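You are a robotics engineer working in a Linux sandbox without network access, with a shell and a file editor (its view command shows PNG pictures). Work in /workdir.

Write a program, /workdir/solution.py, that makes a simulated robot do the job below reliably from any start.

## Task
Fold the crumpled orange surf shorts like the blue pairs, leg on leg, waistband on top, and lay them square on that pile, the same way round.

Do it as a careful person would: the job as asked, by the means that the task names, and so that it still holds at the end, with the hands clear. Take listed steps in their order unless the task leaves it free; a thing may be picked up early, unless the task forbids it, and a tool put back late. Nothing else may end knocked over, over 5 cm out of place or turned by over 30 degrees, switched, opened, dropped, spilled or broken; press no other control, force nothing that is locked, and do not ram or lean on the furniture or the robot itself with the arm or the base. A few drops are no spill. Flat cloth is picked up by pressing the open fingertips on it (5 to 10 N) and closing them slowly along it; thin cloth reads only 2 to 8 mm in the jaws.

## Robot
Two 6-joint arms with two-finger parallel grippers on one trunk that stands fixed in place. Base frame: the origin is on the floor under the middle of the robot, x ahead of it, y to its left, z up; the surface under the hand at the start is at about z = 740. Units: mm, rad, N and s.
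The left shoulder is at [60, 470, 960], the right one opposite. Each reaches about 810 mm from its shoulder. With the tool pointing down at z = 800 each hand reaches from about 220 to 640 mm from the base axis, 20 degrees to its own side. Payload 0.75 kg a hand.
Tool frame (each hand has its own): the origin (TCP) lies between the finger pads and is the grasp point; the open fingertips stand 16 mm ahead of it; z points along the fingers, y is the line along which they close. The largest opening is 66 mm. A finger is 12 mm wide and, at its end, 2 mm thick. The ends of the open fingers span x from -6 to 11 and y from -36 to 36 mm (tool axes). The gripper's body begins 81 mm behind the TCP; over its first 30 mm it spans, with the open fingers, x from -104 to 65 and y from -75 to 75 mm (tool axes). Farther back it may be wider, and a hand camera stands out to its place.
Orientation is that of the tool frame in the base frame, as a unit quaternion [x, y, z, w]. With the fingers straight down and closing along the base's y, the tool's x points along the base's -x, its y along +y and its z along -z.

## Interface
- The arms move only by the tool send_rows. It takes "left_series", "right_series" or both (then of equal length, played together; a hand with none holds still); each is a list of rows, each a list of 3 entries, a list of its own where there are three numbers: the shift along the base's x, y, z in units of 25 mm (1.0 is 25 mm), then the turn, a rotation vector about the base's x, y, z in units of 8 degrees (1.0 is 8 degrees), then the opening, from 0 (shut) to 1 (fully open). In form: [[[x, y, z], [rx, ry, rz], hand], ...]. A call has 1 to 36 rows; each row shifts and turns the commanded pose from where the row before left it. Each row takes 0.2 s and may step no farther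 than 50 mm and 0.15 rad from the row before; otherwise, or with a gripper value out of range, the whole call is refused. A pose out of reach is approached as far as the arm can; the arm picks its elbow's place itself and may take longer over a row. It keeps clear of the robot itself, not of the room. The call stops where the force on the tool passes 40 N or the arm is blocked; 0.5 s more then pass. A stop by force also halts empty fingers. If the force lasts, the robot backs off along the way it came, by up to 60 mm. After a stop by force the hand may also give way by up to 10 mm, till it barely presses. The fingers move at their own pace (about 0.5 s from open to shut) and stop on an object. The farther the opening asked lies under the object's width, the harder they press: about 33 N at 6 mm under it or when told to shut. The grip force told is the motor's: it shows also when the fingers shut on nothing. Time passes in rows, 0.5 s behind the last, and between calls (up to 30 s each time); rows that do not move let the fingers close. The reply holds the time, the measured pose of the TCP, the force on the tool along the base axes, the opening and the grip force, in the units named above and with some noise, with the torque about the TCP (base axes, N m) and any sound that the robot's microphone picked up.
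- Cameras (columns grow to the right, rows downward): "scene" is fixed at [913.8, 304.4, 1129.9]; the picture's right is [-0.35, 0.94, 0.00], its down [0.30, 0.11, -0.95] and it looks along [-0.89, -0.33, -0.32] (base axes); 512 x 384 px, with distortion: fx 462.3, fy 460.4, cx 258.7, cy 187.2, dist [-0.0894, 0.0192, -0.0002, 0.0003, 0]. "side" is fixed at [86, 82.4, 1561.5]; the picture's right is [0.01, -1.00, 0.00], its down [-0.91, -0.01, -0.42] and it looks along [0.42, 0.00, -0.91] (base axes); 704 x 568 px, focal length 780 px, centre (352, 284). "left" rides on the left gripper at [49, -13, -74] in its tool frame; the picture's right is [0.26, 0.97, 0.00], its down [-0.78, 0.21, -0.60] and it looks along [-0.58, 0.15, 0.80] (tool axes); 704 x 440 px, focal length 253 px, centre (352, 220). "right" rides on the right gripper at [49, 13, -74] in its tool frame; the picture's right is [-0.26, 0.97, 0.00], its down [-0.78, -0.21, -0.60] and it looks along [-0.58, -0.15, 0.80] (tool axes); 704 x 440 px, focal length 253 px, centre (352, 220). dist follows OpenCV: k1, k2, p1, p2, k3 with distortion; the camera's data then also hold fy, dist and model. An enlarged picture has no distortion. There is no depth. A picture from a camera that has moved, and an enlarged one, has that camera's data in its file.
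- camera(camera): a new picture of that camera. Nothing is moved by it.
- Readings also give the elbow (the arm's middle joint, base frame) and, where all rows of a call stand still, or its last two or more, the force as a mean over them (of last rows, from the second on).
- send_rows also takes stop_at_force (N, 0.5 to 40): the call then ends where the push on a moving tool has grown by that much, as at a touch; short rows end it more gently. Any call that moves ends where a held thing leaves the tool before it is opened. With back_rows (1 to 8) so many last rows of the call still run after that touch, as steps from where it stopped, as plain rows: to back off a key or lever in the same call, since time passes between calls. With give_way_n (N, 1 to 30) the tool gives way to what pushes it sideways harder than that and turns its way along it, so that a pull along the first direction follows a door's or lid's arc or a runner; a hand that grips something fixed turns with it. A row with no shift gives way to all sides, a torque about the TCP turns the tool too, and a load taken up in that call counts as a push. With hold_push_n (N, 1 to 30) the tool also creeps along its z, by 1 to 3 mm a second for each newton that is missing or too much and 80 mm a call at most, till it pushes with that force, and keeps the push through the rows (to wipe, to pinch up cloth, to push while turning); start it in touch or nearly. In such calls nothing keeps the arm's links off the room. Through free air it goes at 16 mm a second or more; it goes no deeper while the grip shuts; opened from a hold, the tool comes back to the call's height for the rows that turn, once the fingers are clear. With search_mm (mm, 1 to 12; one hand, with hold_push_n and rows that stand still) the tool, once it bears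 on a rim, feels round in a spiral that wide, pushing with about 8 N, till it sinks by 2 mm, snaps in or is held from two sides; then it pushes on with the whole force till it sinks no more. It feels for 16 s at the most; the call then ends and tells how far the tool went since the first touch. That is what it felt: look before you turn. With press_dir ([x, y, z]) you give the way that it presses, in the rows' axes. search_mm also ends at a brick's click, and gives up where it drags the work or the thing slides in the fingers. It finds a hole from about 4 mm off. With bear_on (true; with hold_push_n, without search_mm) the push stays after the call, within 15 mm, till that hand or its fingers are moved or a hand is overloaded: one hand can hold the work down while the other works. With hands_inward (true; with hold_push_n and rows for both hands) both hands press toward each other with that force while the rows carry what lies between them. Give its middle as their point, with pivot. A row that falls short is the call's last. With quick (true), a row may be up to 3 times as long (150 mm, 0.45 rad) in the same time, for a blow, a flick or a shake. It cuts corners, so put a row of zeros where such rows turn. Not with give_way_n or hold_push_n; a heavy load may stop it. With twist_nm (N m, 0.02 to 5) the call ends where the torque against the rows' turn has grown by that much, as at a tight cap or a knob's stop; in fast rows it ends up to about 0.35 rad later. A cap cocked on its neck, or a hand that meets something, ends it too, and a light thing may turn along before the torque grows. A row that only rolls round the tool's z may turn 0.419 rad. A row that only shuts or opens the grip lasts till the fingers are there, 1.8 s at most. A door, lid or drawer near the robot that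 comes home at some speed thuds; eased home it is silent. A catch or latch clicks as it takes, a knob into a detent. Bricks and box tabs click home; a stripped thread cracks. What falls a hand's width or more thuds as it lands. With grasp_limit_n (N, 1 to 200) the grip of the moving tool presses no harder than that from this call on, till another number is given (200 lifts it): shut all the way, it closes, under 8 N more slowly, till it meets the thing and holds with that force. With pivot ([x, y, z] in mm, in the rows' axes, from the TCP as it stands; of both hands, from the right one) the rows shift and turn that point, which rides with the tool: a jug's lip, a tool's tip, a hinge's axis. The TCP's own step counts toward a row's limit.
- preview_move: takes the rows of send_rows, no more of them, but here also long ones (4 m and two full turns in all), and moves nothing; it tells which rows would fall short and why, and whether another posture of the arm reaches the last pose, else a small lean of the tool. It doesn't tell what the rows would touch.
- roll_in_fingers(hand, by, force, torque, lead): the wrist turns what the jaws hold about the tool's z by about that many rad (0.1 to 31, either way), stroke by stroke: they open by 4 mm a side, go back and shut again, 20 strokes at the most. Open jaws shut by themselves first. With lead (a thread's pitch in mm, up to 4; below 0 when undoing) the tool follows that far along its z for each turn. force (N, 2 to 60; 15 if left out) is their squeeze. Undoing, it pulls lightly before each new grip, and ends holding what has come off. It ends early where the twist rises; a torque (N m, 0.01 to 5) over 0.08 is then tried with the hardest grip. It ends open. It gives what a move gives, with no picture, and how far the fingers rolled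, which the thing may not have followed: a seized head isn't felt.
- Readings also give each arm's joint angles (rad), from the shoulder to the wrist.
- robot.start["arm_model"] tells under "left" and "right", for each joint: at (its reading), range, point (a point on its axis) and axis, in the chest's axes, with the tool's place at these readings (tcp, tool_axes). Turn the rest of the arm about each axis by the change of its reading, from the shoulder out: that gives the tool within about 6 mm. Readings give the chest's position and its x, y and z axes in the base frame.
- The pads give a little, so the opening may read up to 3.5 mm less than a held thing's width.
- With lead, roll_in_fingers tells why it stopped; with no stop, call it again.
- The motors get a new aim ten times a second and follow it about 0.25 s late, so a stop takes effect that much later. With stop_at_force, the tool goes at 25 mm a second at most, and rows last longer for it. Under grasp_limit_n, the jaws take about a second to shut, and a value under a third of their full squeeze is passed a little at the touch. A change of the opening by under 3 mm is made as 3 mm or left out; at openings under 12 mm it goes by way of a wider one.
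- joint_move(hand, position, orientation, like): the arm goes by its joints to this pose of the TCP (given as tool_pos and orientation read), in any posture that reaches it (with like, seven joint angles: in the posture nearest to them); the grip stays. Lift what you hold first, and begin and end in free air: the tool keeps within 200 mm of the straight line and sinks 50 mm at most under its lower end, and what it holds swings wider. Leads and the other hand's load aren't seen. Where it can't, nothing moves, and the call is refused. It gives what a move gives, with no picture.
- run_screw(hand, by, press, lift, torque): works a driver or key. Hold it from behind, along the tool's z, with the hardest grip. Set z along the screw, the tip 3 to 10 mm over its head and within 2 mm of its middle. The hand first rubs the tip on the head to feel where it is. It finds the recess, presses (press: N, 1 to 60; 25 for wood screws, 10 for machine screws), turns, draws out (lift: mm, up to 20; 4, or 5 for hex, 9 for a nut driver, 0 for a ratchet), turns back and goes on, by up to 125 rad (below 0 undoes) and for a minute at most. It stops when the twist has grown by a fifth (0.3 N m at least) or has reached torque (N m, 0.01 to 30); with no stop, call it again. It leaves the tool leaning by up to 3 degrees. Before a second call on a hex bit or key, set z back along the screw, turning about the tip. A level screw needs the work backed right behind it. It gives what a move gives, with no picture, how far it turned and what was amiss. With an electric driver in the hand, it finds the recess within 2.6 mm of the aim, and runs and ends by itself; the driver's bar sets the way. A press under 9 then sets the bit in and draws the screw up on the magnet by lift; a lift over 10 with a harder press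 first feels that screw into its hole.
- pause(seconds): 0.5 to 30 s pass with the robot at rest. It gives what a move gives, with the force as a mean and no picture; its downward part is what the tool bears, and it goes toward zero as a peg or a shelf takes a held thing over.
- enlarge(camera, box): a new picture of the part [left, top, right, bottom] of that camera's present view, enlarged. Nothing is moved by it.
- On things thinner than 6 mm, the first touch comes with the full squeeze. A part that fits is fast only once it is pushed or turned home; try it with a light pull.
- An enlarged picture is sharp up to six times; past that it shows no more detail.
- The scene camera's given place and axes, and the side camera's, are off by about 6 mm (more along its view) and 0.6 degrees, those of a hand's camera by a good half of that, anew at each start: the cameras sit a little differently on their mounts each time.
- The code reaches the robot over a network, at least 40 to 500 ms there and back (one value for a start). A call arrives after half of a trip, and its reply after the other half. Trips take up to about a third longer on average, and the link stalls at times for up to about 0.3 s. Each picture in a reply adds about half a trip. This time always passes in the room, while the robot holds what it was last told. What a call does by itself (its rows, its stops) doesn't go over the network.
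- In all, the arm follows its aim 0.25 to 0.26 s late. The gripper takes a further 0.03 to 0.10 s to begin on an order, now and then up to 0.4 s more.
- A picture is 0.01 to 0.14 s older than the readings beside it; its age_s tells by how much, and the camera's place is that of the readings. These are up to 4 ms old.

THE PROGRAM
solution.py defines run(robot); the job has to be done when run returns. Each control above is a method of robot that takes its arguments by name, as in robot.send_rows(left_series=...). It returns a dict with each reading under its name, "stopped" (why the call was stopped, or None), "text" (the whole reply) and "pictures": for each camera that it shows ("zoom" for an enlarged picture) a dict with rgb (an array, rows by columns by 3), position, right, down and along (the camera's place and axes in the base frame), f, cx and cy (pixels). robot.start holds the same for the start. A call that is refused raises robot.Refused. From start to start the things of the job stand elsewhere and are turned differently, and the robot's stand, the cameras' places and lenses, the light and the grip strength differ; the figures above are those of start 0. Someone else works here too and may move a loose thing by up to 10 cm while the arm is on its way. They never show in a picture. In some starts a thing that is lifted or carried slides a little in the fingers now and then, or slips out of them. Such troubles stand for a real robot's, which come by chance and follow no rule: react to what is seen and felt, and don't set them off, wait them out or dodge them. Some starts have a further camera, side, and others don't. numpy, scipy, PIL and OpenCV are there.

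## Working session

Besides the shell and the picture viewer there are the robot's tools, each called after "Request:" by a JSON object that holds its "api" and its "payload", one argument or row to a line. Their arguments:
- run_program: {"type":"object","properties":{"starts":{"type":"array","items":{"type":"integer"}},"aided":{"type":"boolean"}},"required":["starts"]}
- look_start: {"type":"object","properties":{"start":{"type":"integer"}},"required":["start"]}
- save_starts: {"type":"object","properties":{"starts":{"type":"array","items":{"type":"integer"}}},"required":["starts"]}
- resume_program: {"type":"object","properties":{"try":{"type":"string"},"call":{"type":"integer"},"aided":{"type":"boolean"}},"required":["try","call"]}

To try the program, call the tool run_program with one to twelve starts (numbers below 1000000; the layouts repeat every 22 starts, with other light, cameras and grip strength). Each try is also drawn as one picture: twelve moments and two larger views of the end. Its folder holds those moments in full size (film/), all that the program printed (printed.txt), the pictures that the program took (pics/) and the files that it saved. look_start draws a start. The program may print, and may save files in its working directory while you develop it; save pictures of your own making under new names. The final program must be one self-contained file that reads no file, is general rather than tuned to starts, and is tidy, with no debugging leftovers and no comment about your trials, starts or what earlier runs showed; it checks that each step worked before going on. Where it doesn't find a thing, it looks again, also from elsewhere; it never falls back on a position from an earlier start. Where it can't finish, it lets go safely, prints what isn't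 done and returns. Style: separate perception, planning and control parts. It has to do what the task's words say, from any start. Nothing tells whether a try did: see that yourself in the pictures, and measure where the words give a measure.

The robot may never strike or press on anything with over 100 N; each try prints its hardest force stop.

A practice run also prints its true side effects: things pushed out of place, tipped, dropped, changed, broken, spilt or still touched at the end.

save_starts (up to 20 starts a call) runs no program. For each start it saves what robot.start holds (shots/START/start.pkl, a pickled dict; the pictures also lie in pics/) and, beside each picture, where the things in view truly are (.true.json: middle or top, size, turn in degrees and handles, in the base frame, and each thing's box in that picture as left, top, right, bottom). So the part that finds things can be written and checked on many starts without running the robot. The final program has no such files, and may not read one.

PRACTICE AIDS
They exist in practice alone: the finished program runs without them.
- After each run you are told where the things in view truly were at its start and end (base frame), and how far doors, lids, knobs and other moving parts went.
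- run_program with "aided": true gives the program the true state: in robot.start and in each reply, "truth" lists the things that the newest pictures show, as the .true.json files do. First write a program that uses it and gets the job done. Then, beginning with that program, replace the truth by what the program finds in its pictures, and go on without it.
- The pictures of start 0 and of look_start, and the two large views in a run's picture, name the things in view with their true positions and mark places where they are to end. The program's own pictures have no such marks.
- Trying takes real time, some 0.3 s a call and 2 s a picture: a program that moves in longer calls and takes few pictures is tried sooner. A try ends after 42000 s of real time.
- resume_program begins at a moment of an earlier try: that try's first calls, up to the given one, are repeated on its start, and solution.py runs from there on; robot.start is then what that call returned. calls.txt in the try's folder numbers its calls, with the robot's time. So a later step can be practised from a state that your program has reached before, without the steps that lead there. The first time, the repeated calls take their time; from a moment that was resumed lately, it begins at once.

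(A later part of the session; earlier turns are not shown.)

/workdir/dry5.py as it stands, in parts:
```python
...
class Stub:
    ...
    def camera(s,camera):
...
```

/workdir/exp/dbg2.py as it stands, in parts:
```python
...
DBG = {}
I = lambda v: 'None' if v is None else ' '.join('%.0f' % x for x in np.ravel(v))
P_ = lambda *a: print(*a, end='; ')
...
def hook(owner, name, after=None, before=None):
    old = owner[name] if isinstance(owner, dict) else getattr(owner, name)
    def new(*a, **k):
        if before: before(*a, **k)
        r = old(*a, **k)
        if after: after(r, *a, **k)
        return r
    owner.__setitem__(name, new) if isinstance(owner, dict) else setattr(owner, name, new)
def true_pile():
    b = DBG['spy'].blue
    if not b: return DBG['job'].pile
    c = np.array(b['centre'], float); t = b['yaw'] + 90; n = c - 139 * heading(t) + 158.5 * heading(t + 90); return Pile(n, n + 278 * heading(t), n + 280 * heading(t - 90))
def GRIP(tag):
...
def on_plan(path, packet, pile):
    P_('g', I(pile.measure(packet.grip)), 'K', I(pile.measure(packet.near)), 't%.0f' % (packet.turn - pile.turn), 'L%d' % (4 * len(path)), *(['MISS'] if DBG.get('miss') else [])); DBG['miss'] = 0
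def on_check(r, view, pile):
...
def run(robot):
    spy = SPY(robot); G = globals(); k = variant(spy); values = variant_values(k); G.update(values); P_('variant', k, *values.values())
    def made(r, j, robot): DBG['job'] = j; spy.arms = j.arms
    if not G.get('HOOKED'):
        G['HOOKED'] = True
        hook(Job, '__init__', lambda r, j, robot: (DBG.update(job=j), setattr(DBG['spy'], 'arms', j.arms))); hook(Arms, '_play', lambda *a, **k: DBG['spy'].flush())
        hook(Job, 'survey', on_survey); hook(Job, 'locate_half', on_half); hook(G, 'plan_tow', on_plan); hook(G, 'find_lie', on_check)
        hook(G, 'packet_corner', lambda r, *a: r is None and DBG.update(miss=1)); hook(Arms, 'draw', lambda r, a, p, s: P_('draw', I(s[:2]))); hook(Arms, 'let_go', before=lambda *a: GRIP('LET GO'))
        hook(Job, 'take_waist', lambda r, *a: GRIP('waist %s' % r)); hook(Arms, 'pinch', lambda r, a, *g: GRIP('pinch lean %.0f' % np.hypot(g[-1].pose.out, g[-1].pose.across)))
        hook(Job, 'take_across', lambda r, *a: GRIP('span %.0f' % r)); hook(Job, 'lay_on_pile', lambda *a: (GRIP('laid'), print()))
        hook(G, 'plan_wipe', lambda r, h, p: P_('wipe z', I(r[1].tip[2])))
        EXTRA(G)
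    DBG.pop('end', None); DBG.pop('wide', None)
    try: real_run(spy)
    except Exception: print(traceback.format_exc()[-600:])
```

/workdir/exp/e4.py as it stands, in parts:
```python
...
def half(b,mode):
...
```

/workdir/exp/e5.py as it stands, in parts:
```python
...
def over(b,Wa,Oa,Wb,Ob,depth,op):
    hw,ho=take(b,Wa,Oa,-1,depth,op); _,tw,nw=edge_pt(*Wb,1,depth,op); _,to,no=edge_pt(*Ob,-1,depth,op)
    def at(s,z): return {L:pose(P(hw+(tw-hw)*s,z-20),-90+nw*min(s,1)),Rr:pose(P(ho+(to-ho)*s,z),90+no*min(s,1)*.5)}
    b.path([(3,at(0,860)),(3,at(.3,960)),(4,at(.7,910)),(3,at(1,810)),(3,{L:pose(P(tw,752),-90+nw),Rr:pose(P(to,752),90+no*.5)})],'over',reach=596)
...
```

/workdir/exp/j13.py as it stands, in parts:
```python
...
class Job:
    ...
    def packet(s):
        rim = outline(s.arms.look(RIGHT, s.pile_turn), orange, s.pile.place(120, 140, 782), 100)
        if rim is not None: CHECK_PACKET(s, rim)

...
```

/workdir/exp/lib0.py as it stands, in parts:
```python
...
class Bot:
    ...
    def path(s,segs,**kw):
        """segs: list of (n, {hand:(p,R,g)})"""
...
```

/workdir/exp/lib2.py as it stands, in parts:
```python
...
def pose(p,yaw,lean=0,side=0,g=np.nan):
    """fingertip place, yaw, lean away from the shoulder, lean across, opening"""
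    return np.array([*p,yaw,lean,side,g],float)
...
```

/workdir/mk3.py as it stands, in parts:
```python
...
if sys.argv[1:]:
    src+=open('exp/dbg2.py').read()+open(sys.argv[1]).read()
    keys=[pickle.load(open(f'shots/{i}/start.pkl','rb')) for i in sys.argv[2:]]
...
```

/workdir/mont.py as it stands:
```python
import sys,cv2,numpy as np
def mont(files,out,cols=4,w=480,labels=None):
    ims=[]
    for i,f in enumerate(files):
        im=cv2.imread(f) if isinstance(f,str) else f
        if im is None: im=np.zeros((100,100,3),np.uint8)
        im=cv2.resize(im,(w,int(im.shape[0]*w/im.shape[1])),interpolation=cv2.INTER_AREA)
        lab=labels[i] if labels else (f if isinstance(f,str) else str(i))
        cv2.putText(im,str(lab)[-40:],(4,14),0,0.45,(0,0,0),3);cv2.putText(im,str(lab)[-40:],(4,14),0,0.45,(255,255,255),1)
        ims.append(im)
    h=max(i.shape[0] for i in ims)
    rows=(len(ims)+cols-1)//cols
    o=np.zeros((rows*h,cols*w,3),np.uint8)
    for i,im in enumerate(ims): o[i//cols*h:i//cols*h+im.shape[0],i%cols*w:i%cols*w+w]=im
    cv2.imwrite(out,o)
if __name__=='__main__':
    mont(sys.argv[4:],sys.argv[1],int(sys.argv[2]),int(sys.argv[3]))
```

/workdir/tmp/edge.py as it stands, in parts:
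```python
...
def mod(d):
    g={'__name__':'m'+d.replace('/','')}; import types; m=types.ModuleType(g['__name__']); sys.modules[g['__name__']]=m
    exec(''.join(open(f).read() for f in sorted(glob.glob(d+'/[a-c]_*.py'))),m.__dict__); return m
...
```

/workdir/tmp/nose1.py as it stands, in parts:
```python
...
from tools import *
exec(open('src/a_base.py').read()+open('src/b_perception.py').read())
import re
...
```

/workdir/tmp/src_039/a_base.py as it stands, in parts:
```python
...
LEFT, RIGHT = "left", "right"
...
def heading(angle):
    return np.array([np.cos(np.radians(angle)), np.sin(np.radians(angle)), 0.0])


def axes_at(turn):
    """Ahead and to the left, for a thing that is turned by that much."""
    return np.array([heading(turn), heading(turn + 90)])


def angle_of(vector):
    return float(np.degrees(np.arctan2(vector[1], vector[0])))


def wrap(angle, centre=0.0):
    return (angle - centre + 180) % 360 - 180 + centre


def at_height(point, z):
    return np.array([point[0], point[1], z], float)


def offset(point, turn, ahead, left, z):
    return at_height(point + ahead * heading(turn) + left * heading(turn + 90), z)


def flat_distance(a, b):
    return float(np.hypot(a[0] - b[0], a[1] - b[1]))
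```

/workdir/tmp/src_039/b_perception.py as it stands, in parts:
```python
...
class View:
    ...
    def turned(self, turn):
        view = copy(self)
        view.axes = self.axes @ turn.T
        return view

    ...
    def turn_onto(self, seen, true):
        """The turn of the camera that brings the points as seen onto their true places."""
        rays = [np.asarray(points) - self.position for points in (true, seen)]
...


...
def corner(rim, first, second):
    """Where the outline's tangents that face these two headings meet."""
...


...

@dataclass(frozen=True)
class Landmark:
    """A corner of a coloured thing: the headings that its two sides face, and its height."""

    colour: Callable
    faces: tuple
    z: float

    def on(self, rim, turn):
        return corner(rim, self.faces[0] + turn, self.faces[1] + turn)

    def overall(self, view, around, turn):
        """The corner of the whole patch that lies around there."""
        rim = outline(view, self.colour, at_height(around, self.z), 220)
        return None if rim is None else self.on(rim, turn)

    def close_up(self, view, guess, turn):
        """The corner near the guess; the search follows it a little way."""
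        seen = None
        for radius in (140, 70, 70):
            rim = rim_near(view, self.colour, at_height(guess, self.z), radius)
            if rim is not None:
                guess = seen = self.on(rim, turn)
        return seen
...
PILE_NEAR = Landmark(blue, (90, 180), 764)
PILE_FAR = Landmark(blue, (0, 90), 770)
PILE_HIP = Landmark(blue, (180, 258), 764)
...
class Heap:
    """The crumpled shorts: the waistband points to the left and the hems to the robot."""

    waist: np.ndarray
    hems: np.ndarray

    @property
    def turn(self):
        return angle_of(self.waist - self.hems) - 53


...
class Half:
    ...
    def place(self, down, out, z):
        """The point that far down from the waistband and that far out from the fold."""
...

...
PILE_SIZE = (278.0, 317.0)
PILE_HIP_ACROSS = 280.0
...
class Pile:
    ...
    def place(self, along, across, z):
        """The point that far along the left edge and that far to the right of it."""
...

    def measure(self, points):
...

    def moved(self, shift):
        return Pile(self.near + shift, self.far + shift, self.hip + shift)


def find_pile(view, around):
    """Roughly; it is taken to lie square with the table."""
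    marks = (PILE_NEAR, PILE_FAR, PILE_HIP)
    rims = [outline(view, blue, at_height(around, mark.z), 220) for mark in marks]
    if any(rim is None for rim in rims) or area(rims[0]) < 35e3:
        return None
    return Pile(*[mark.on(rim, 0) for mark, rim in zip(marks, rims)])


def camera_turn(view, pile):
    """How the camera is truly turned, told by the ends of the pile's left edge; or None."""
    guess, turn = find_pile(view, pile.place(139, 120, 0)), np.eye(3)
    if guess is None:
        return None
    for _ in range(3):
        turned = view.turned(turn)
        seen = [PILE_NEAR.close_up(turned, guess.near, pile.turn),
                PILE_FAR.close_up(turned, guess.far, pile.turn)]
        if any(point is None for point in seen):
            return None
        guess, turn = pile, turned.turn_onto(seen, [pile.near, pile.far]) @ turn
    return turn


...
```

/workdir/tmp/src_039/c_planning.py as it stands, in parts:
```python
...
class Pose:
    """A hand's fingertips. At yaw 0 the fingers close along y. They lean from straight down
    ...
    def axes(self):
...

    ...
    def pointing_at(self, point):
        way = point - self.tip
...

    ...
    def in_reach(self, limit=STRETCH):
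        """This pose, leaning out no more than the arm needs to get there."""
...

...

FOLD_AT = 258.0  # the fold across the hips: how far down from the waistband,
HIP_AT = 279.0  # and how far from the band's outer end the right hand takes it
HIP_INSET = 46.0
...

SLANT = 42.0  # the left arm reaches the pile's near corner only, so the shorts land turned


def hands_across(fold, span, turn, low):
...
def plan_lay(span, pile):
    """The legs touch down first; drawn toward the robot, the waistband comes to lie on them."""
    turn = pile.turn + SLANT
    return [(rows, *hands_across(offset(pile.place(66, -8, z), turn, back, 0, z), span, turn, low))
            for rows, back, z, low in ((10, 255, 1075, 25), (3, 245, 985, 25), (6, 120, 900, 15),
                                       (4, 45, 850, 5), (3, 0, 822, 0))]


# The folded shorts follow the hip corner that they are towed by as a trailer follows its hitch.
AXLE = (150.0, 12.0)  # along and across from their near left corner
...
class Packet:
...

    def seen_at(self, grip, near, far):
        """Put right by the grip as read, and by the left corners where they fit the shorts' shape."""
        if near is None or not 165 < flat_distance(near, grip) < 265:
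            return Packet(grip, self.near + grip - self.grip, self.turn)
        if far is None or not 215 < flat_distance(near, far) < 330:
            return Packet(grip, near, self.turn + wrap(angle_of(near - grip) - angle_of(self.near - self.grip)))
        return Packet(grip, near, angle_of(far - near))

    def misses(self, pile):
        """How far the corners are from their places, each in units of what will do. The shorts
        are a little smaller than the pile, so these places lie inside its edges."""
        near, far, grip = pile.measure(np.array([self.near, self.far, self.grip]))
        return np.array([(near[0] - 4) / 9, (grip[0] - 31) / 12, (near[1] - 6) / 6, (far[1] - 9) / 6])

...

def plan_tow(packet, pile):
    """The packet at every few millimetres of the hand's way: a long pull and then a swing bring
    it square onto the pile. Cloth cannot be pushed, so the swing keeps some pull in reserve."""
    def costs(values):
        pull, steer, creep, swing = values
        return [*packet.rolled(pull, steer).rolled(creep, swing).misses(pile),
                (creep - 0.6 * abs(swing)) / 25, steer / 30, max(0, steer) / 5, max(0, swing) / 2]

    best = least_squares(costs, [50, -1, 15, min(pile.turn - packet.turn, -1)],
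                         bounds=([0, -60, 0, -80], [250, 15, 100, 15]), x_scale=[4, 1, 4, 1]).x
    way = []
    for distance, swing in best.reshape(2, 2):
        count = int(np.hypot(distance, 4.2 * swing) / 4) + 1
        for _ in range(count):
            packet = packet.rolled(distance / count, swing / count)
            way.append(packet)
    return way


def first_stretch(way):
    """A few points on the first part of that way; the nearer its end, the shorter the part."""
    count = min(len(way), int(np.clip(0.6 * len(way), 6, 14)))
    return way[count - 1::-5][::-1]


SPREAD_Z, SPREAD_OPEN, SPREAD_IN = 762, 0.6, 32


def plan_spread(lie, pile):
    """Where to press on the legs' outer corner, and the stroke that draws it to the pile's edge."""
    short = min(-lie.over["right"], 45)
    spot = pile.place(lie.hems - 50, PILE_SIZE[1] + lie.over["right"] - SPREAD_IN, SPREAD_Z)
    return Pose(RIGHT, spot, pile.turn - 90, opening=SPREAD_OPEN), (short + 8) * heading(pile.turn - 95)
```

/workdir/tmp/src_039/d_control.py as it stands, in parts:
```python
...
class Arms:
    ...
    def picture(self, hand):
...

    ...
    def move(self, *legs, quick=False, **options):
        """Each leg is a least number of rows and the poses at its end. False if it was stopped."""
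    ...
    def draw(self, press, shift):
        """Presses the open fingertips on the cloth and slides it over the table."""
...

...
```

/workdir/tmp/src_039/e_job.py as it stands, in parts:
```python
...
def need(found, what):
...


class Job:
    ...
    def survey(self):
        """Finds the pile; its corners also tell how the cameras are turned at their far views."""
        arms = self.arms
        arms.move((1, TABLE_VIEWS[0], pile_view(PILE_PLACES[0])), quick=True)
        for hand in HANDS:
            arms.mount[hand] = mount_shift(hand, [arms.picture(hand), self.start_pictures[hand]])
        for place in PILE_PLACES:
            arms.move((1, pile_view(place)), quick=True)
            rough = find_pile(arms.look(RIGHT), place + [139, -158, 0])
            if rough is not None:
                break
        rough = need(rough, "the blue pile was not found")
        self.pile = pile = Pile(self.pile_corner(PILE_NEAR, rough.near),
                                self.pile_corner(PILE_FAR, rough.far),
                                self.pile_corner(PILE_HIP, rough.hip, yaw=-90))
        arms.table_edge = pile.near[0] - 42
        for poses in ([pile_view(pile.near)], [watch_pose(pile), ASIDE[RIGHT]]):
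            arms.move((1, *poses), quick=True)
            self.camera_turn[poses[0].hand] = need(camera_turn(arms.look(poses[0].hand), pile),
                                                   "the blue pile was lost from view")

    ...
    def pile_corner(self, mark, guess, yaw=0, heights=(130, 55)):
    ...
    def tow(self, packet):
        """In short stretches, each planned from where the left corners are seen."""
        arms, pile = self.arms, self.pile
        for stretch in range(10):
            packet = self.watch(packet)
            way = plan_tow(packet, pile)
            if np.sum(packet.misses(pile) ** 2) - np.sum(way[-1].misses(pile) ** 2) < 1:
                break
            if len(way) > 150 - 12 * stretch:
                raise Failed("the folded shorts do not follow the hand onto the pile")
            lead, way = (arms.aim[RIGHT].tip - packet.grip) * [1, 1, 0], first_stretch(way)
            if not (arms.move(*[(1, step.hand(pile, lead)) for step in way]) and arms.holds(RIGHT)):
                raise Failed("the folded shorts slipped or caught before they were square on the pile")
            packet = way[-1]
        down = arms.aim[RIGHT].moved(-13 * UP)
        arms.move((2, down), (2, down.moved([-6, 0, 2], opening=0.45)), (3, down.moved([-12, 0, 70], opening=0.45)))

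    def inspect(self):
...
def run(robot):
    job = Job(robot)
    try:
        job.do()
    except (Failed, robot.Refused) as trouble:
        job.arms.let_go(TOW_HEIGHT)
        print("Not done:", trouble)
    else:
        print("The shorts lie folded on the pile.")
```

View /workdir/tmp/a1.png

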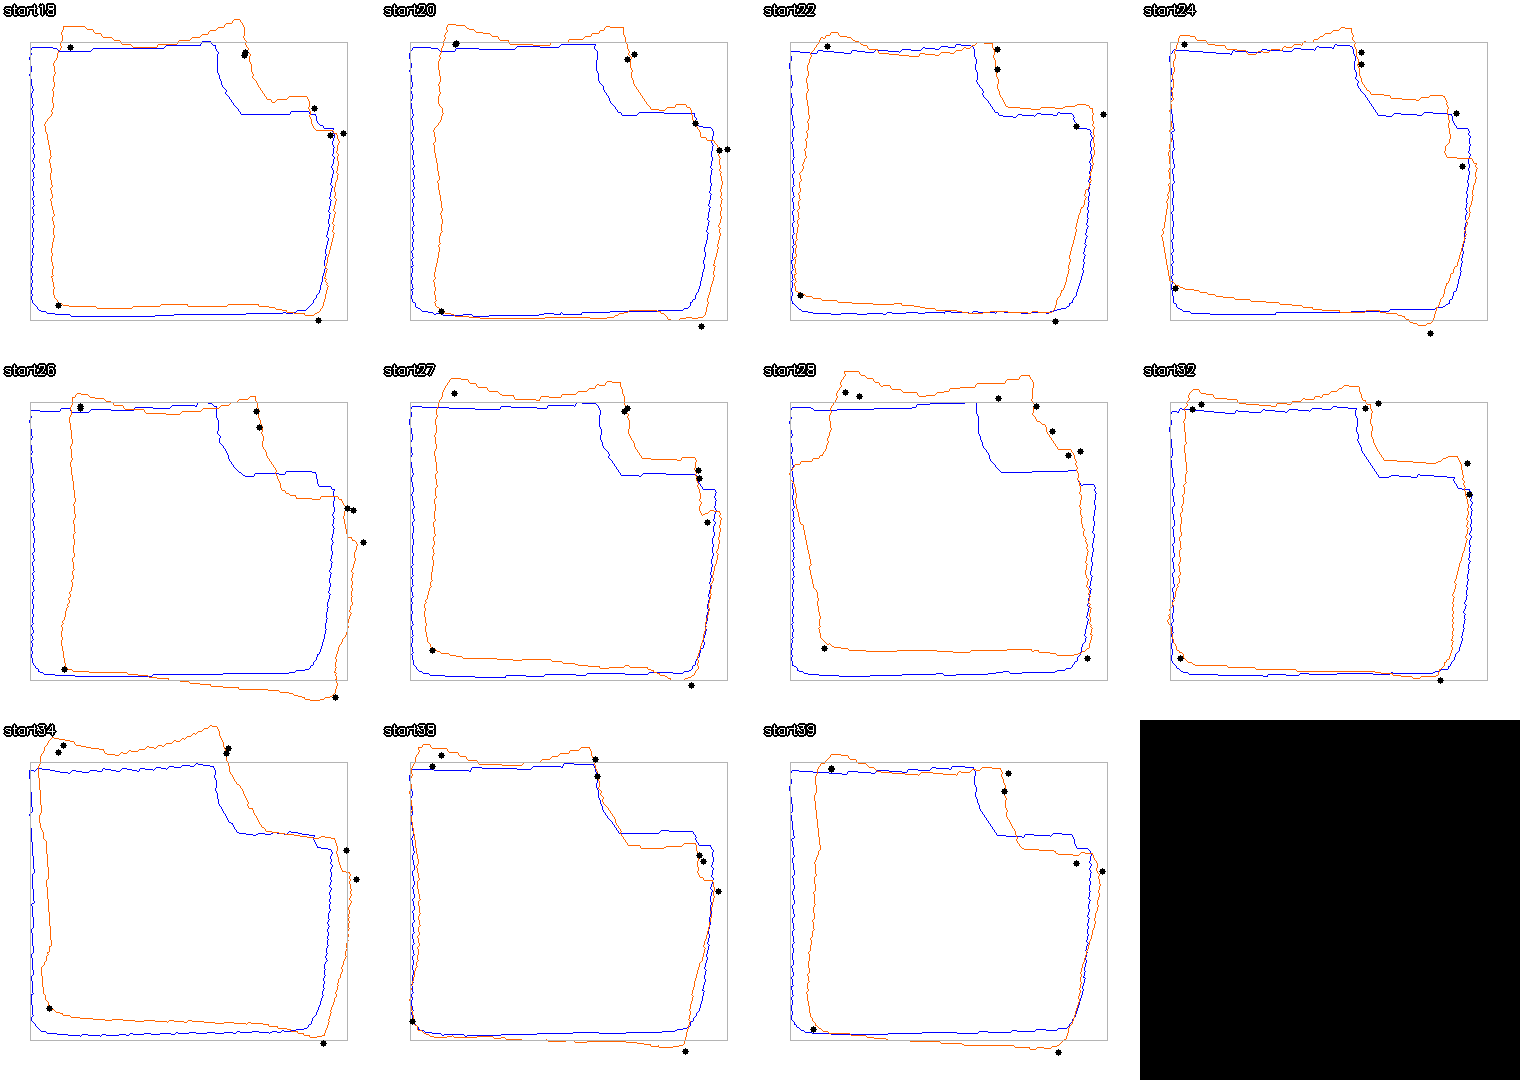

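```bash
cd /workdir && python - <<'E'
import re
p='src/c_planning.py'; s=open(p).read()
a=s.index('# The folded shorts follow the hip corner'); b=s.index('    def seen_at(')
s=s[:a]+'''# The folded shorts are towed by their hip corner. They follow straight when the hand pulls along
# PULL in their own axes. The more the pull bends from that toward the robot, the faster they
# turn, till at FULL_BEND they swing round the middle of their left edge.
PULL = 223.0
FULL_BEND, SWING_BEND = 42.0, 62.0
SWING_RADIUS = 225.0
PACKET_LENGTH = 270.0
TOW_HEIGHT = 805.0


@dataclass(frozen=True)
class Packet:
    """The folded shorts in tow: the grip, their near left corner and their turn."""

    grip: np.ndarray
    near: np.ndarray
    turn: float

    @classmethod
    def laid(cls, grip, span, turn):
        return cls(grip, offset(grip, turn, -30, span + 18, 0), turn)

    @property
    def far(self):
        return self.near + PACKET_LENGTH * heading(self.turn)

    def towed(self, distance, bend):
        """After the hand has gone that far with that bend; the cloth slackens as it swings."""
        swing = -np.degrees(distance / SWING_RADIUS) * min(1, bend / FULL_BEND)
        grip = self.grip + distance * np.sinc(swing / 360) * heading(self.turn + PULL - bend + swing / 2)
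        near = grip + np.exp(swing / 1800) * (self.near - self.grip)[:2] @ axes_at(swing)
        return Packet(grip, near, self.turn + swing)

'''+s[b:]
s=s.replace("return np.array([(near[0] - 4) / 9, (grip[0] - 31) / 12, (near[1] - 6) / 6, (far[1] - 9) / 6])",
 "return np.array([(near[0] - 12) / 10, (grip[0] - 32) / 10, (near[1] - 9) / 6, (far[1] - 11) / 6])")
a=s.index('def plan_tow('); b=s.index('def first_stretch')
s=s[:a]+'''def plan_tow(packet, pile):
    """The packet at every few millimetres of the hand's way. A swing aims the shorts, a straight
    pull brings them onto the pile and a second swing squares them."""
    def stretches(aim, pull, swing, bend):
        return (aim, SWING_BEND), (pull, 3.0), (swing, bend)

    def costs(values):
        end = packet
        for stretch in stretches(*values):
            end = end.towed(*stretch)
        return [*end.misses(pile), values[0] / 120, (values[3] - SWING_BEND) / 15]

    best = least_squares(costs, [10, 40, 60, SWING_BEND], x_scale=[4, 4, 4, 2],
                         bounds=([0, 0, 0, FULL_BEND], [200, 300, 350, 82])).x
    way = [packet]
    for distance, bend in stretches(*best):
        count = round(distance / 4)
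        for _ in range(count):
            way.append(way[-1].towed(distance / count, bend))
    return way


'''+s[b:]
s=s.replace('''    """A few points on the first part of that way; the nearer its end, the shorter the part."""
    count = min(len(way), int(np.clip(0.6 * len(way), 6, 14)))
    return way[count - 1::-5][::-1]
''','''    """A few points on the first part of that way; the nearer its end, the shorter the part."""
    last = min(len(way) - 1, int(np.clip(0.6 * len(way), 6, 13)))
    return way[last:0:-4][::-1]
''')
s=s.replace("SPREAD_Z, SPREAD_OPEN, SPREAD_IN = 762, 0.6, 32\n\n\n","")
s=s.replace("- SPREAD_IN, SPREAD_Z)","- 32, 760)").replace("opening=SPREAD_OPEN","opening=0.5")
s=s.replace("pile.place(66, -8, z)","pile.place(LAY_ALONG, -8, z)")
s=s.replace("so the shorts land turned\n","so the shorts land turned\nLAY_ALONG = 86.0\n")
s=s.replace("FOLD_AT = 258.0","FOLD_AT = 256.0").replace("HIP_AT = 279.0","HIP_AT = 277.0")
open(p,'w').write(s)

p='src/b_perception.py'; s=open(p).read()
a=s.index('@dataclass(frozen=True)\nclass Pile:'); b=s.index('    @property\n    def hip_error')
s=s[:a]+'''@dataclass(frozen=True)
class Pile:
    """The pile: the near end of its left edge, which is the leg-on-leg fold, how it is turned,
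    and where its near right corner was seen."""

    near: np.ndarray
    turn: float
    hip: np.ndarray

    @classmethod
    def through(cls, near, far, hip):
        """The pile that fits these three corners best."""
        shape = np.array([(0, 0), (PILE_SIZE[0], 0), (0, -PILE_HIP_ACROSS)])
        seen = np.array([near, far, hip])
        (xx, xy), (yx, yy) = (shape - shape.mean(axis=0)).T @ seen[:, :2]
        turn = angle_of((xx + yy, xy - yx))
        return cls(at_height((seen - shape @ axes_at(turn)).mean(axis=0), PILE_NEAR.z), turn, hip)

    @property
    def far(self):
        return self.place(PILE_SIZE[0], 0, PILE_FAR.z)

'''+s[b:]
s=s.replace("return Pile(self.near + shift, self.far + shift, self.hip + shift)","return Pile(self.near + shift, self.turn, self.hip + shift)")
s=s.replace('''    """Roughly; it is taken to lie square with the table."""''','''    """Roughly, its near left, far left and near right corners; or None."""''')
s=s.replace("return Pile(*[mark.on(rim, 0) for mark, rim in zip(marks, rims)])","return [mark.on(rim, 0) for mark, rim in zip(marks, rims)]")
s=s.replace('''        seen = [PILE_NEAR.close_up(turned, guess.near, pile.turn),
                PILE_FAR.close_up(turned, guess.far, pile.turn)]''','''        seen = [mark.close_up(turned, point, pile.turn) for mark, point in zip((PILE_NEAR, PILE_FAR), guess)]''')
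s=s.replace("guess, turn = pile, turned.turn_onto(seen, [pile.near, pile.far]) @ turn","guess = [pile.near, pile.far]\n        turn = turned.turn_onto(seen, guess) @ turn")
open(p,'w').write(s)

p='src/e_job.py'; s=open(p).read()
s=s.replace('''        rough = need(rough, "the blue pile was not found")
        self.pile = pile = Pile(self.pile_corner(PILE_NEAR, rough.near),
                                self.pile_corner(PILE_FAR, rough.far),
                                self.pile_corner(PILE_HIP, rough.hip, yaw=-90))
''','''        near, far, hip = need(rough, "the blue pile was not found")
        self.pile = pile = Pile.through(self.pile_corner(PILE_NEAR, near), self.pile_corner(PILE_FAR, far),
                                        self.pile_corner(PILE_HIP, hip, yaw=-90))
''')
s=s.replace('''        for _ in range(3):
            if lie.over["right"] > -9:
                break
            self.arms.draw(*plan_spread(lie, self.pile))
            lie = self.inspect()
''','''        last = -np.inf
        while last + 4 < lie.over["right"] < -9:
            self.arms.draw(*plan_spread(lie, self.pile))
            last, lie = lie.over["right"], self.inspect()
''')
s=s.replace("except (Failed, robot.Refused) as trouble","except (Failed, robot.Refused, ValueError) as trouble")
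s=s.replace("for stretch in range(10):","for stretch in range(12):").replace("if len(way) > 150 - 12 * stretch:","if len(way) > 150 - 10 * stretch:")
open(p,'w').write(s)

p='exp/dbg2.py'; s=open(p).read()
s=s.replace("return Pile(n, n + 278 * heading(t), n + 280 * heading(t - 90))","return Pile(n, t, n + 280 * heading(t - 90))")
s=s.replace("hook(G, 'packet_corner', lambda r, *a: r is None and DBG.update(miss=1))","hook(G, 'packet_corner', lambda r, *a: DBG.update(miss=1) if r is None else DBG.update(N=r))")
s=s.replace("'t%.0f' % (packet.turn - pile.turn), 'L%d'","'t%.0f' % (packet.turn - pile.turn), 'N', I(pile.measure(DBG.get('N', packet.far))), 'L%d'")
open(p,'w').write(s)
E
cat > tmp/simtow.py <<'E'
import sys,time; sys.path.insert(0,'.'); sys.path.insert(0,'tmp')
from tools import *
from edge import mod
M=mod('src'); rng=np.random.default_rng(1); I=lambda v:' '.join('%.0f'%x for x in np.ravel(v))
pile=M.Pile(np.array([297.,-254,764]),0.,np.zeros(3)); E=[]; A0=float(sys.argv[1])
def towed(s,goal,P):
    d=M.flat_distance(s.grip,goal); bend=M.wrap(s.turn+P[0]-M.angle_of(goal-s.grip))
    sw=-np.degrees(d/P[1])*np.clip(bend/P[2],-1,1); bend+=sw/2; sw=-np.degrees(d/P[1])*np.clip(bend/P[2],-1,1)
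    return M.Packet(goal,goal+np.exp(sw*P[3])*(s.near-s.grip)[:2]@M.axes_at(sw),s.turn+sw)
for n in range(80):
    t=49+rng.normal()*3.5; K=pile.place(A0+rng.normal()*11,-20+rng.normal()*11,0); g=M.offset(K,t,27+rng.normal()*9,-209-rng.normal()*7,805); true=M.Packet(g,K,t)
    P=(223+rng.normal()*6,228+rng.normal()*15,42+rng.normal()*8,(1+rng.normal()*.8)/1800); out=''; t0=time.time()
    for k in range(12):
        p=M.Packet(true.grip,true.near+rng.normal(size=3)*1.5,true.turn+rng.normal()*.6); way=M.plan_tow(p,pile)
        out+=' | %s t%.0f L%.0f'%(I(pile.measure(p.near)),p.turn,4*len(way))
        if np.sum(p.misses(pile)**2)-np.sum(way[-1].misses(pile)**2)<1: break
        for q in M.first_stretch(way): true=towed(true,q.grip,P)
    E.append(true.misses(pile)*[10,10,6,6])
    if n<8 or np.abs(E[-1]).max()>20: print(out,'=>',I(E[-1]),'%.1fs'%(time.time()-t0))
print(np.mean(E,0).round(1),np.std(E,0).round(1))
E
python tmp/simtow.py 48; python tmp/simtow.py 38 | tail -1;  python tmp/simtow.py 58 | tail -1; python - <<'E'
import sys; sys.path.insert(0,'/workdir'); sys.path.insert(0,'/workdir/tmp')
from edge import mod
import numpy as np
M=mod('src')
for near in ([295,-254],[347,-201]):
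  pile=M.Pile(np.array([*near,764.]),1.,np.zeros(3))
  for la in (66,86,96):
    M.LAY_ALONG=la; print(near,la,[ (pile.measure(l.tip).round(),round(l.in_reach(594).out),round(r.in_reach(594).out)) for n,l,r in M.plan_lay(190,pile)[-3:]])
print(M.Pile.through(np.array([0,0,1.]),278*M.heading(5),280*M.heading(-85)))
E
```

```text
 | 57 -16 t50 L292 | 48 -21 t39 L236 | 40 21 t36 L184 | 31 50 t30 L136 | 20 47 t21 L88 | 20 21 t7 L32 | 22 13 t1 L8 => 7 5 5 -1 0.1s
 | 50 -18 t44 L256 | 46 32 t42 L200 | 40 57 t36 L152 | 27 43 t24 L100 | 21 28 t10 L44 | 22 14 t4 L24 | 21 12 t-0 L4 => 7 0 3 4 0.1s
 | 56 -25 t50 L292 | 46 -8 t43 L240 | 40 44 t43 L180 | 24 43 t31 L124 | 17 30 t19 L76 | 10 14 t8 L32 | 3 8 t2 L12 | 5 9 t1 L4 => -7 -11 -1 -6 0.1s
 | 44 -13 t49 L280 | 52 21 t44 L224 | 47 7 t29 L168 | 45 11 t17 L108 | 43 -12 t3 L56 | 41 -0 t-2 L16 | 37 9 t-5 L4 => 24 5 -1 18 0.1s
 | 38 -23 t46 L252 | 37 21 t44 L208 | 32 47 t37 L160 | 25 39 t23 L108 | 17 27 t11 L60 | 16 20 t2 L20 | 16 10 t-4 L4 => 6 15 -1 13 0.1s
 | 44 -5 t51 L232 | 36 21 t44 L176 | 24 19 t31 L128 | 14 21 t18 L76 | 5 14 t6 L32 | 3 5 t0 L12 | -0 7 t-1 L4 => -12 -0 -2 0 0.1s
 | 54 -30 t44 L280 | 47 -8 t38 L224 | 42 23 t32 L172 | 35 27 t23 L112 | 22 26 t13 L64 | 19 21 t5 L24 | 20 11 t-2 L4 => 8 4 1 4 0.1s
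 | 45 -40 t45 L296 | 50 4 t42 L236 | 44 30 t35 L176 | 34 37 t25 L124 | 27 17 t12 L68 | 28 -0 t1 L28 | 18 9 t-3 L4 => 7 5 1 10 0.1s
 | 48 -25 t47 L280 | 40 21 t45 L224 | 37 67 t44 L176 | 20 54 t32 L128 | 6 39 t20 L80 | -1 20 t9 L36 | -9 14 t4 L12 | -6 15 t1 L4 => -20 -16 3 -5 0.1s
 | 41 -23 t42 L204 | 31 12 t41 L160 | 10 24 t31 L116 | -8 22 t20 L72 | -22 25 t12 L36 | -32 16 t7 L20 | -35 16 t3 L4 => -47 -35 7 -12 0.1s
 | 42 -26 t47 L308 | 43 21 t44 L244 | 38 66 t45 L204 | 28 72 t35 L156 | 19 52 t22 L108 | 18 35 t8 L52 | 20 15 t2 L32 | 19 14 t-3 L4 => 7 22 4 15 0.1s
 | 34 -12 t46 L196 | 28 9 t37 L144 | 19 9 t24 L92 | 7 11 t11 L44 | 4 13 t5 L20 | -0 5 t2 L12 | -6 5 t0 L4 => -16 -21 -1 -5 0.1s
 | 44 -16 t49 L288 | 39 49 t51 L208 | 16 47 t42 L164 | 1 41 t30 L116 | -15 36 t19 L68 | -22 24 t9 L28 | -27 12 t3 L8 => -38 -18 3 -14 0.1s
 | 53 -27 t54 L336 | 42 -8 t46 L284 | 46 37 t46 L232 | 38 67 t39 L176 | 25 66 t30 L128 | 4 43 t20 L84 | -9 23 t8 L36 | -13 16 t3 L16 | -15 9 t1 L8 => -25 -4 -1 -8 0.1s
 | 35 -22 t41 L200 | 27 15 t37 L148 | 10 15 t25 L100 | 0 15 t13 L52 | -8 13 t7 L28 | -15 9 t1 L4 => -24 -15 1 -7 0.1s
 | 45 -26 t46 L264 | 38 30 t46 L192 | 17 39 t38 L152 | -1 38 t27 L104 | -22 29 t18 L64 | -29 26 t11 L32 | -37 18 t6 L12 | -40 14 t4 L4 => -53 -35 4 -15 0.1s
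 | 29 -16 t48 L220 | 20 19 t43 L172 | 4 26 t32 L124 | -8 26 t21 L80 | -23 26 t11 L36 | -27 17 t6 L16 | -31 13 t2 L4 => -42 -24 3 -7 0.1s
 | 55 -11 t54 L316 | 43 -8 t42 L256 | 40 38 t40 L204 | 41 60 t34 L156 | 30 49 t20 L100 | 26 31 t7 L48 | 27 21 t1 L20 | 27 12 t-3 L4 => 16 21 1 11 0.1s
 | 43 -37 t48 L316 | 40 18 t50 L264 | 35 73 t51 L204 | 18 65 t37 L152 | 4 50 t27 L108 | -9 33 t14 L56 | -16 17 t6 L28 | -19 10 t1 L4 => -32 -8 3 -4 0.1s
 | 42 -20 t49 L324 | 35 5 t45 L272 | 27 52 t43 L212 | 15 80 t39 L164 | 3 57 t26 L112 | -5 37 t12 L56 | -10 19 t5 L28 | -10 8 t-1 L4 => -21 7 -1 3 0.1s
 | 30 -36 t54 L280 | 32 15 t53 L224 | 22 32 t46 L184 | -0 35 t36 L140 | -14 40 t27 L96 | -31 26 t15 L48 | -40 22 t9 L24 | -43 17 t4 L4 => -58 -30 7 -16 0.2s
 | 35 -26 t47 L244 | 32 24 t47 L192 | 18 26 t36 L144 | 1 27 t26 L100 | -10 24 t14 L52 | -16 16 t8 L28 | -25 12 t2 L4 => -35 -17 4 -8 0.1s
[-4.6 -0.6  1.3  0.8] [16.1 11.6  2.5  6.6]
[-12.2  -5.6   0.8  -2.4] [18.8 13.7  3.   7.2]
[-3.3  0.   0.5  1.1] [12.8  9.7  2.2  7.2]
[295, -254] 66 [(array([155., -88.]), 46, 9), (array([ 99., -38.]), 51, 18), (array([66., -8.]), 59, 22)]
[295, -254] 86 [(array([175., -88.]), 50, 9), (array([119., -38.]), 55, 18), (array([ 86., -14.]), 61, 22)]
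[295, -254] 96 [(array([185., -88.]), 52, 9), (array([129., -38.]), 57, 18), (array([ 96., -18.]), 61, 22)]
[347, -201] 66 [(array([155., -88.]), 42, 12), (array([ 99., -38.]), 43, 18), (array([66., -8.]), 46, 23)]
[347, -201] 86 [(array([175., -88.]), 46, 17), (array([119., -38.]), 47, 18), (array([86., -8.]), 50, 22)]
[347, -201] 96 [(array([185., -88.]), 48, 19), (array([129., -38.]), 49, 18), (array([96., -8.]), 52, 22)]
Pile(near=array([ -0.,  -0., 764.]), turn=5.000000000000003, hip=array([  24.4, -278.9,    0. ]))
```

```bash
cd /workdir && python - <<'E'
import sys; sys.path.insert(0,'.'); sys.path.insert(0,'tmp'); sys.argv=['x','runs/039_start*']
from edge import mod
import numpy as np, fit5
M=mod('src'); pile=M.Pile(np.array([0.,0,764]),0.,np.zeros(3)); I=lambda v:' '.join('%4.0f'%x for x in np.ravel(v))
from scipy.optimize import least_squares
def towed(s,goal,P):
    for i in range(4):
        g=s.grip+(goal-s.grip)/(4-i); d=M.flat_distance(s.grip,g); bend=M.wrap(s.turn+P[0]-M.angle_of(g-s.grip))
        sw=-np.degrees(d/P[1])*np.clip(bend/P[2],-1,1); bend+=sw/2; sw=-np.degrees(d/P[1])*np.clip(bend/P[2],-1,1)
        s=M.Packet(g,g+np.exp(sw/P[3])*(s.near-s.grip)[:2]@M.axes_at(sw*(1+P[4])),s.turn+sw)
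    return s
def sim(st,P,first=1):
    g,k,t=st[first]; s=M.Packet(pile.place(*g,805),pile.place(*k,0),t); out=[]
    for g,k,t in st[first+1:]:
        s=towed(s,pile.place(*g,805),P); out.append([*(pile.measure(s.near)-k),(s.turn-t)*3])
    return np.array(out)
R={k:v for k,v in fit5.RUNS.items() if len(v)>4}
r=least_squares(lambda P:np.concatenate([sim(st,P).ravel() for st in R.values()]),[223,225,42,1800,0],x_scale=[3,10,5,500,.02]); print(r.x.round(2))
for k,st in R.items():
    q=least_squares(lambda p:np.r_[sim(st,[*p,*r.x[2:]]).ravel(),(p-r.x[:2])/[3,10]],r.x[:2],x_scale=[3,10]).x
    print(k,'open loop end err',I(sim(st,r.x)[-1]),'| own',I(q),I(sim(st,[*q,*r.x[2:]])[-1]))
E
```

```text
[228.7 232.1  51.9 654.    0. ]
039_start18 open loop end err  -12   -9    3 | own  232  224   -2   -9   -5
039_start20 open loop end err   12   -8   -9 | own  220  231    1   -9   -0
039_start22 open loop end err    8   -2   -3 | own  224  233    2   -3    2
039_start24 open loop end err   -0   15    3 | own  227  227    1   15    2
039_start26 open loop end err   14   -1  -16 | own  219  233   -1   -2   -4
039_start27 open loop end err  -11   -3   -3 | own  230  228   -5   -2   -8
039_start28 open loop end err  -29   -0   21 | own  241  218   -1   -2   -2
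039_start32 open loop end err  -16   20   21 | own  236  214    3   18    5
039_start34 open loop end err    4   12    4 | own  232  240    3   12    4
039_start38 open loop end err    3    2   -3 | own  223  227   -0    2   -0
039_start39 open loop end err    9    7   -1 | own  220  224    4    7    4
```

```bash
cd /workdir && cat > tmp/simtow2.py <<'E'
import sys,time; sys.path.insert(0,'.'); sys.path.insert(0,'tmp')
from tools import *
from edge import mod
from scipy.optimize import least_squares
from multiprocessing import Pool
M=mod('src'); I=lambda v:' '.join('%5.1f'%x for x in np.ravel(v)); M.PULL,M.FULL_BEND,M.SWING_RADIUS=228,50,228
pile=M.Pile(np.array([297.,-254,764]),0.,np.zeros(3))
def towed(s,goal,P):
    d=M.flat_distance(s.grip,goal); bend=M.wrap(s.turn+P[0]-M.angle_of(goal-s.grip))
    sw=-np.degrees(d/P[1])*np.clip(bend/P[2],-1,1); bend+=sw/2; sw=-np.degrees(d/P[1])*np.clip(bend/P[2],-1,1)
    return M.Packet(goal,goal+np.exp(sw*P[3])*(s.near-s.grip)[:2]@M.axes_at(sw),s.turn+sw)
def plan(packet,B1,B2,res,wa):
    def stretches(aim,pull,swing,bend,last): return (aim,B2),(pull,B1),(swing,bend),(last,B1)
    def costs(v):
        end=packet
        for s in stretches(*v): end=end.towed(*s)
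        return [*end.misses(pile),v[0]/wa,(v[3]-B2)/15,(v[4]-res*max(0,packet.turn))/(15 if res else .1)]
    best=least_squares(costs,[10,40,60,B2,1],x_scale=[4,4,4,2,4],bounds=([0,0,0,M.FULL_BEND,0],[200,300,350,88,100])).x; way=[packet]
    for d,b in stretches(*best):
        c=round(d/4)
        for _ in range(c): way.append(way[-1].towed(d/c,b))
    return way
def trial(a):
    A0,*opt=a; rng=np.random.default_rng(1); E=[];N=[]
    for n in range(70):
        t=49+rng.normal()*3.5; K=pile.place(A0+rng.normal()*11,-20+rng.normal()*11,0); g=M.offset(K,t,27+rng.normal()*8,-209-rng.normal()*7,805); true=M.Packet(g,K,t)
        P=(228+rng.normal()*7,228+rng.normal()*7,50+rng.normal()*4,(1+rng.normal())/1800); r2=np.random.default_rng(n)
        for k in range(12):
            p=M.Packet(true.grip,true.near+r2.normal(size=3)*1.5,true.turn+r2.normal()*.6); way=plan(p,*opt)
            if np.sum(p.misses(pile)**2)-np.sum(way[-1].misses(pile)**2)<1: break
            for q in M.first_stretch(way): true=towed(true,q.grip,P)
        E.append(true.misses(pile)*[10,10,6,6]); N.append(k)
    E=np.array(E); return '%s mean %s sd %s worst %s n %.1f'%(a,I(E.mean(0)),I(E.std(0)),I(np.abs(E).max(0)),np.mean(N))
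if __name__=='__main__':
    C=[(A0,B1,B2,res,wa) for A0 in (48,58) for B1,B2,res,wa in ((5,68,0,120),(0,68,0,120),(-5,68,0,120),(0,60,0,120),(0,68,0,60),(0,68,.4,120),(0,68,.4,60),(0,60,.4,120))]
    for r in Pool(4).map(trial,C): print(r)
E
nproc; time python tmp/simtow2.py
```

```text
2
(48, 5, 68, 0, 120) mean  -8.4  -0.6   0.6  -0.8 sd  16.4  11.8   3.0   5.5 worst 102.1  61.2  13.1  18.7 n 6.8
(48, 0, 68, 0, 120) mean  -7.0   0.4   0.6  -0.2 sd  12.1   9.4   2.5   5.3 worst  45.9  32.0   6.3  15.5 n 7.1
(48, -5, 68, 0, 120) mean  -6.4   1.1   0.7  -0.3 sd  11.8   9.2   2.4   5.3 worst  44.7  32.7   6.3  15.1 n 7.2
(48, 0, 60, 0, 120) mean -11.4  -2.4   1.1  -1.8 sd  19.6  13.8   3.8   6.1 worst 105.3  64.0  18.7  20.0 n 6.5
(48, 0, 68, 0, 60) mean  -6.6   0.8   0.7   0.0 sd  12.7   9.9   2.2   5.4 worst  42.5  31.7   6.8  14.5 n 7.1
(48, 0, 68, 0.4, 120) mean  -1.6   3.2  -0.5   2.0 sd   9.5   6.9   2.4   4.8 worst  35.6  17.3   7.0  13.4 n 7.3
(48, 0, 68, 0.4, 60) mean  -1.1   3.6  -0.3   2.4 sd  11.0   8.1   2.5   5.2 worst  35.8  22.8   6.9  14.6 n 7.3
(48, 0, 60, 0.4, 120) mean  -8.8  -1.3   0.3  -0.6 sd  20.3  14.3   3.8   7.0 worst 106.0  64.3  18.3  20.0 n 6.5
(58, 5, 68, 0, 120) mean  -7.0   0.7   0.1  -1.1 sd  12.0   9.2   2.9   5.0 worst  36.6  31.5   8.5  11.4 n 6.8
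(58, 0, 68, 0, 120) mean  -6.9   0.9   0.3  -1.0 sd  11.4   8.8   2.7   5.1 worst  36.3  30.0   7.0  13.5 n 6.9
(58, -5, 68, 0, 120) mean  -6.7   0.5  -0.0  -0.5 sd  10.9   8.2   2.7   4.9 worst  34.0  29.7   8.0  16.5 n 7.2
(58, 0, 60, 0, 120) mean -10.4  -1.9   0.7  -1.6 sd  17.9  12.4   3.5   5.7 worst  91.1  53.8  17.2  19.3 n 6.6
(58, 0, 68, 0, 60) mean  -5.9   1.3   0.1  -0.5 sd  11.7   8.9   2.8   5.1 worst  35.5  29.4   8.7  11.2 n 7.0
(58, 0, 68, 0.4, 120) mean  -1.2   3.7  -0.8   1.7 sd   8.5   5.6   2.2   4.5 worst  26.9  16.1   7.1  11.1 n 7.2
(58, 0, 68, 0.4, 60) mean   0.2   4.8  -0.6   2.2 sd   9.6   6.8   2.4   5.0 worst  27.0  17.7   7.1  13.9 n 7.2
(58, 0, 60, 0.4, 120) mean  -6.4   0.1  -0.4  -0.1 sd  17.6  12.2   3.4   6.0 worst  99.4  59.3  15.0  18.5 n 6.6
real	2m23.931s
user	4m41.623s
sys	0m0.199s
```

```bash
cd /workdir && python - <<'E'
p='src/c_planning.py'; s=open(p).read()
s=s.replace("PULL = 223.0\nFULL_BEND, SWING_BEND = 42.0, 62.0\nSWING_RADIUS = 225.0","PULL = 228.0\nFULL_BEND, SWING_BEND = 50.0, 70.0\nSWING_RADIUS = 228.0")
a=s.index('def plan_tow('); b=s.index('    way = [packet]')
s=s[:a]+'''def plan_tow(packet, pile):
    """The packet at every few millimetres of the hand's way. A swing aims the shorts, a straight
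    pull brings them onto the pile and a second swing squares them. Cloth cannot be pushed, so a
    last short pull is kept in reserve."""
    reserve = 0.4 * max(0, packet.turn - pile.turn)

    def stretches(aim, pull, swing, bend, last):
        return (aim, SWING_BEND), (pull, 0), (swing, bend), (last, 0)

    def costs(values):
        end = packet
        for stretch in stretches(*values):
            end = end.towed(*stretch)
        aim, _, _, bend, last = values
        return [*end.misses(pile), aim / 120, (bend - SWING_BEND) / 15, (last - reserve) / 15]

    best = least_squares(costs, [10, 40, 60, SWING_BEND, 1], x_scale=[4, 4, 4, 2, 4],
                         bounds=([0, 0, 0, FULL_BEND, 0], [200, 300, 350, 88, 100])).x
'''+s[b:]
s=s.replace("LAY_ALONG = 86.0","LAY_ALONG = 88.0").replace("(near[0] - 12) / 10, (grip[0] - 32) / 10","(near[0] - 13) / 10, (grip[0] - 30) / 10")
open(p,'w').write(s)
E
cat > exp/v1.py <<'E'

def variant_values(k):
    return {}
def EXTRA(G):
    def wide(j, half):
        if DBG.get('wide', 0) < 1:
            DBG['wide'] = DBG.get('wide', 0) + 1; m = half.fold_end + [130, -230, 0]; a = j.arms
            a.move((1, Pose(RIGHT, np.array([m[0] - 230, m[1] - 40, 1200]), 15).pointing_at(m + [-140, 0, 0])), quick=True); a.picture(RIGHT)
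    hook(Job, 'locate_half', before=wide)
    hook(Arms, 'levelled', lambda r, *a: P_('roll %.1f' % np.degrees(r.pose.axes[2, 1])))
    def lifted(j, span):
        r = DBG['spy']; r.camera('scene'); r.camera('left'); r.camera('right')
    hook(Job, 'lay_on_pile', before=lifted)
E
python mk3.py exp/v1.py 0 && python dry5.py 22 13 2>&1 | cut -c1-600 | tail -30
```

```text
== start 22
variant 0; pile 294 -254 err 3 6, 3 -2, -4 12; waist True 5.6/0; pinch lean 10 5.6/0 5.6/0; wipe z 762; draw 0 59; 
 half t82 turn -1 x 289 gap 409 W 1 186 O 456 290 side 466 | err N -22 66 W 475 156 O 167 -286 , 167 -286 dW 0 top 825; roll 0.0; pinch lean 0 5.6/0 5.6/0; span 186 5.6/0 5.6/0; laid 5.6/0; 
g 230 116 K 60 -1 t47 N 244 -199 L288; g 222 161 K 58 36 t44 N 251 -153 L236; g 203 202 K 51 63 t39 N 261 -108 L180; g 152 211 K 37 43 t26 N 279 -76 L132; g 106 215 K 26 29 t15 N 287 -41 L80; g 61 209 K 18 12 t4 N 288 -7 L32; g 40 204 K 15 4 t-1 N 285 10 L8; 
 over 18 -29 19 -18 hems 191 true 12 -12 22 -20 off | O 183 297, O 183 297, W 263 168, W 263 168, N 266 -17 top 825 t 130.0; draw -3 -26; 
 over 18 -29 19 -18 hems 191 true 12 -12 22 -20 off | O 183 297, O 183 297, W 263 168, W 263 168, N 266 -17 top 825 t 137.60000000000002; LET GO; Not done: the shorts lie folded on the pile, but differ from it: near edge by 18 mm, far edge by -29 mm, left edge by 19 mm
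cpu 11.0

== start 13
variant 0; pile 344 -204 err 4 6, 4 -3, -4 10; draw -11 -142; waist True 5.6/0; pinch lean 0 5.6/0 5.6/0; wipe z 762; draw 0 61; 
 half t95 turn -1 x 337 gap 409 W 2 187 O 455 290 side 465 | err N -26 66 W 523 205 O 216 -333 , 216 -333 dW 0 top 825; wipe z 762; 
 half t111 turn -1 x 337 gap 406 W -1 185 O 453 289 side 466 | err N -25 63 W 522 206 O 212 -334 , 212 -334 dW 0 top 825; wipe z 762; 
 half t128 turn -1 x 337 gap 406 W -1 185 O 453 289 side 466 | err N -26 63 W 522 206 O 212 -334 , 212 -334 dW 0 top 825; roll 0.0; pinch lean 24 5.6/0 5.6/0; span 186 5.6/0 5.6/0; laid 5.6/0; 
g 230 118 K 61 1 t47 N 245 -196 L288; g 222 162 K 58 37 t44 N 252 -151 L236; g 202 201 K 52 62 t39 N 262 -107 L180; g 152 210 K 37 43 t26 N 280 -76 L132; g 105 214 K 26 29 t15 N 287 -40 L80; g 61 208 K 18 12 t4 N 288 -7 L32; g 40 203 K 15 5 t-1 N 285 10 L8; 
 over 17 -30 19 -19 hems 189 true 12 -12 22 -20 off | O 183 297, O 183 297, W 263 168, W 263 168, N 266 -17 top 825 t 176.0; draw -3 -27; 
 over 17 -30 19 -19 hems 189 true 12 -12 22 -20 off | O 183 297, O 183 297, W 263 168, W 263 168, N 266 -17 top 825 t 183.60000000000002; LET GO; Not done: the shorts lie folded on the pile, but differ from it: near edge by 17 mm, far edge by -30 mm, left edge by 19 mm
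cpu 14.8
```

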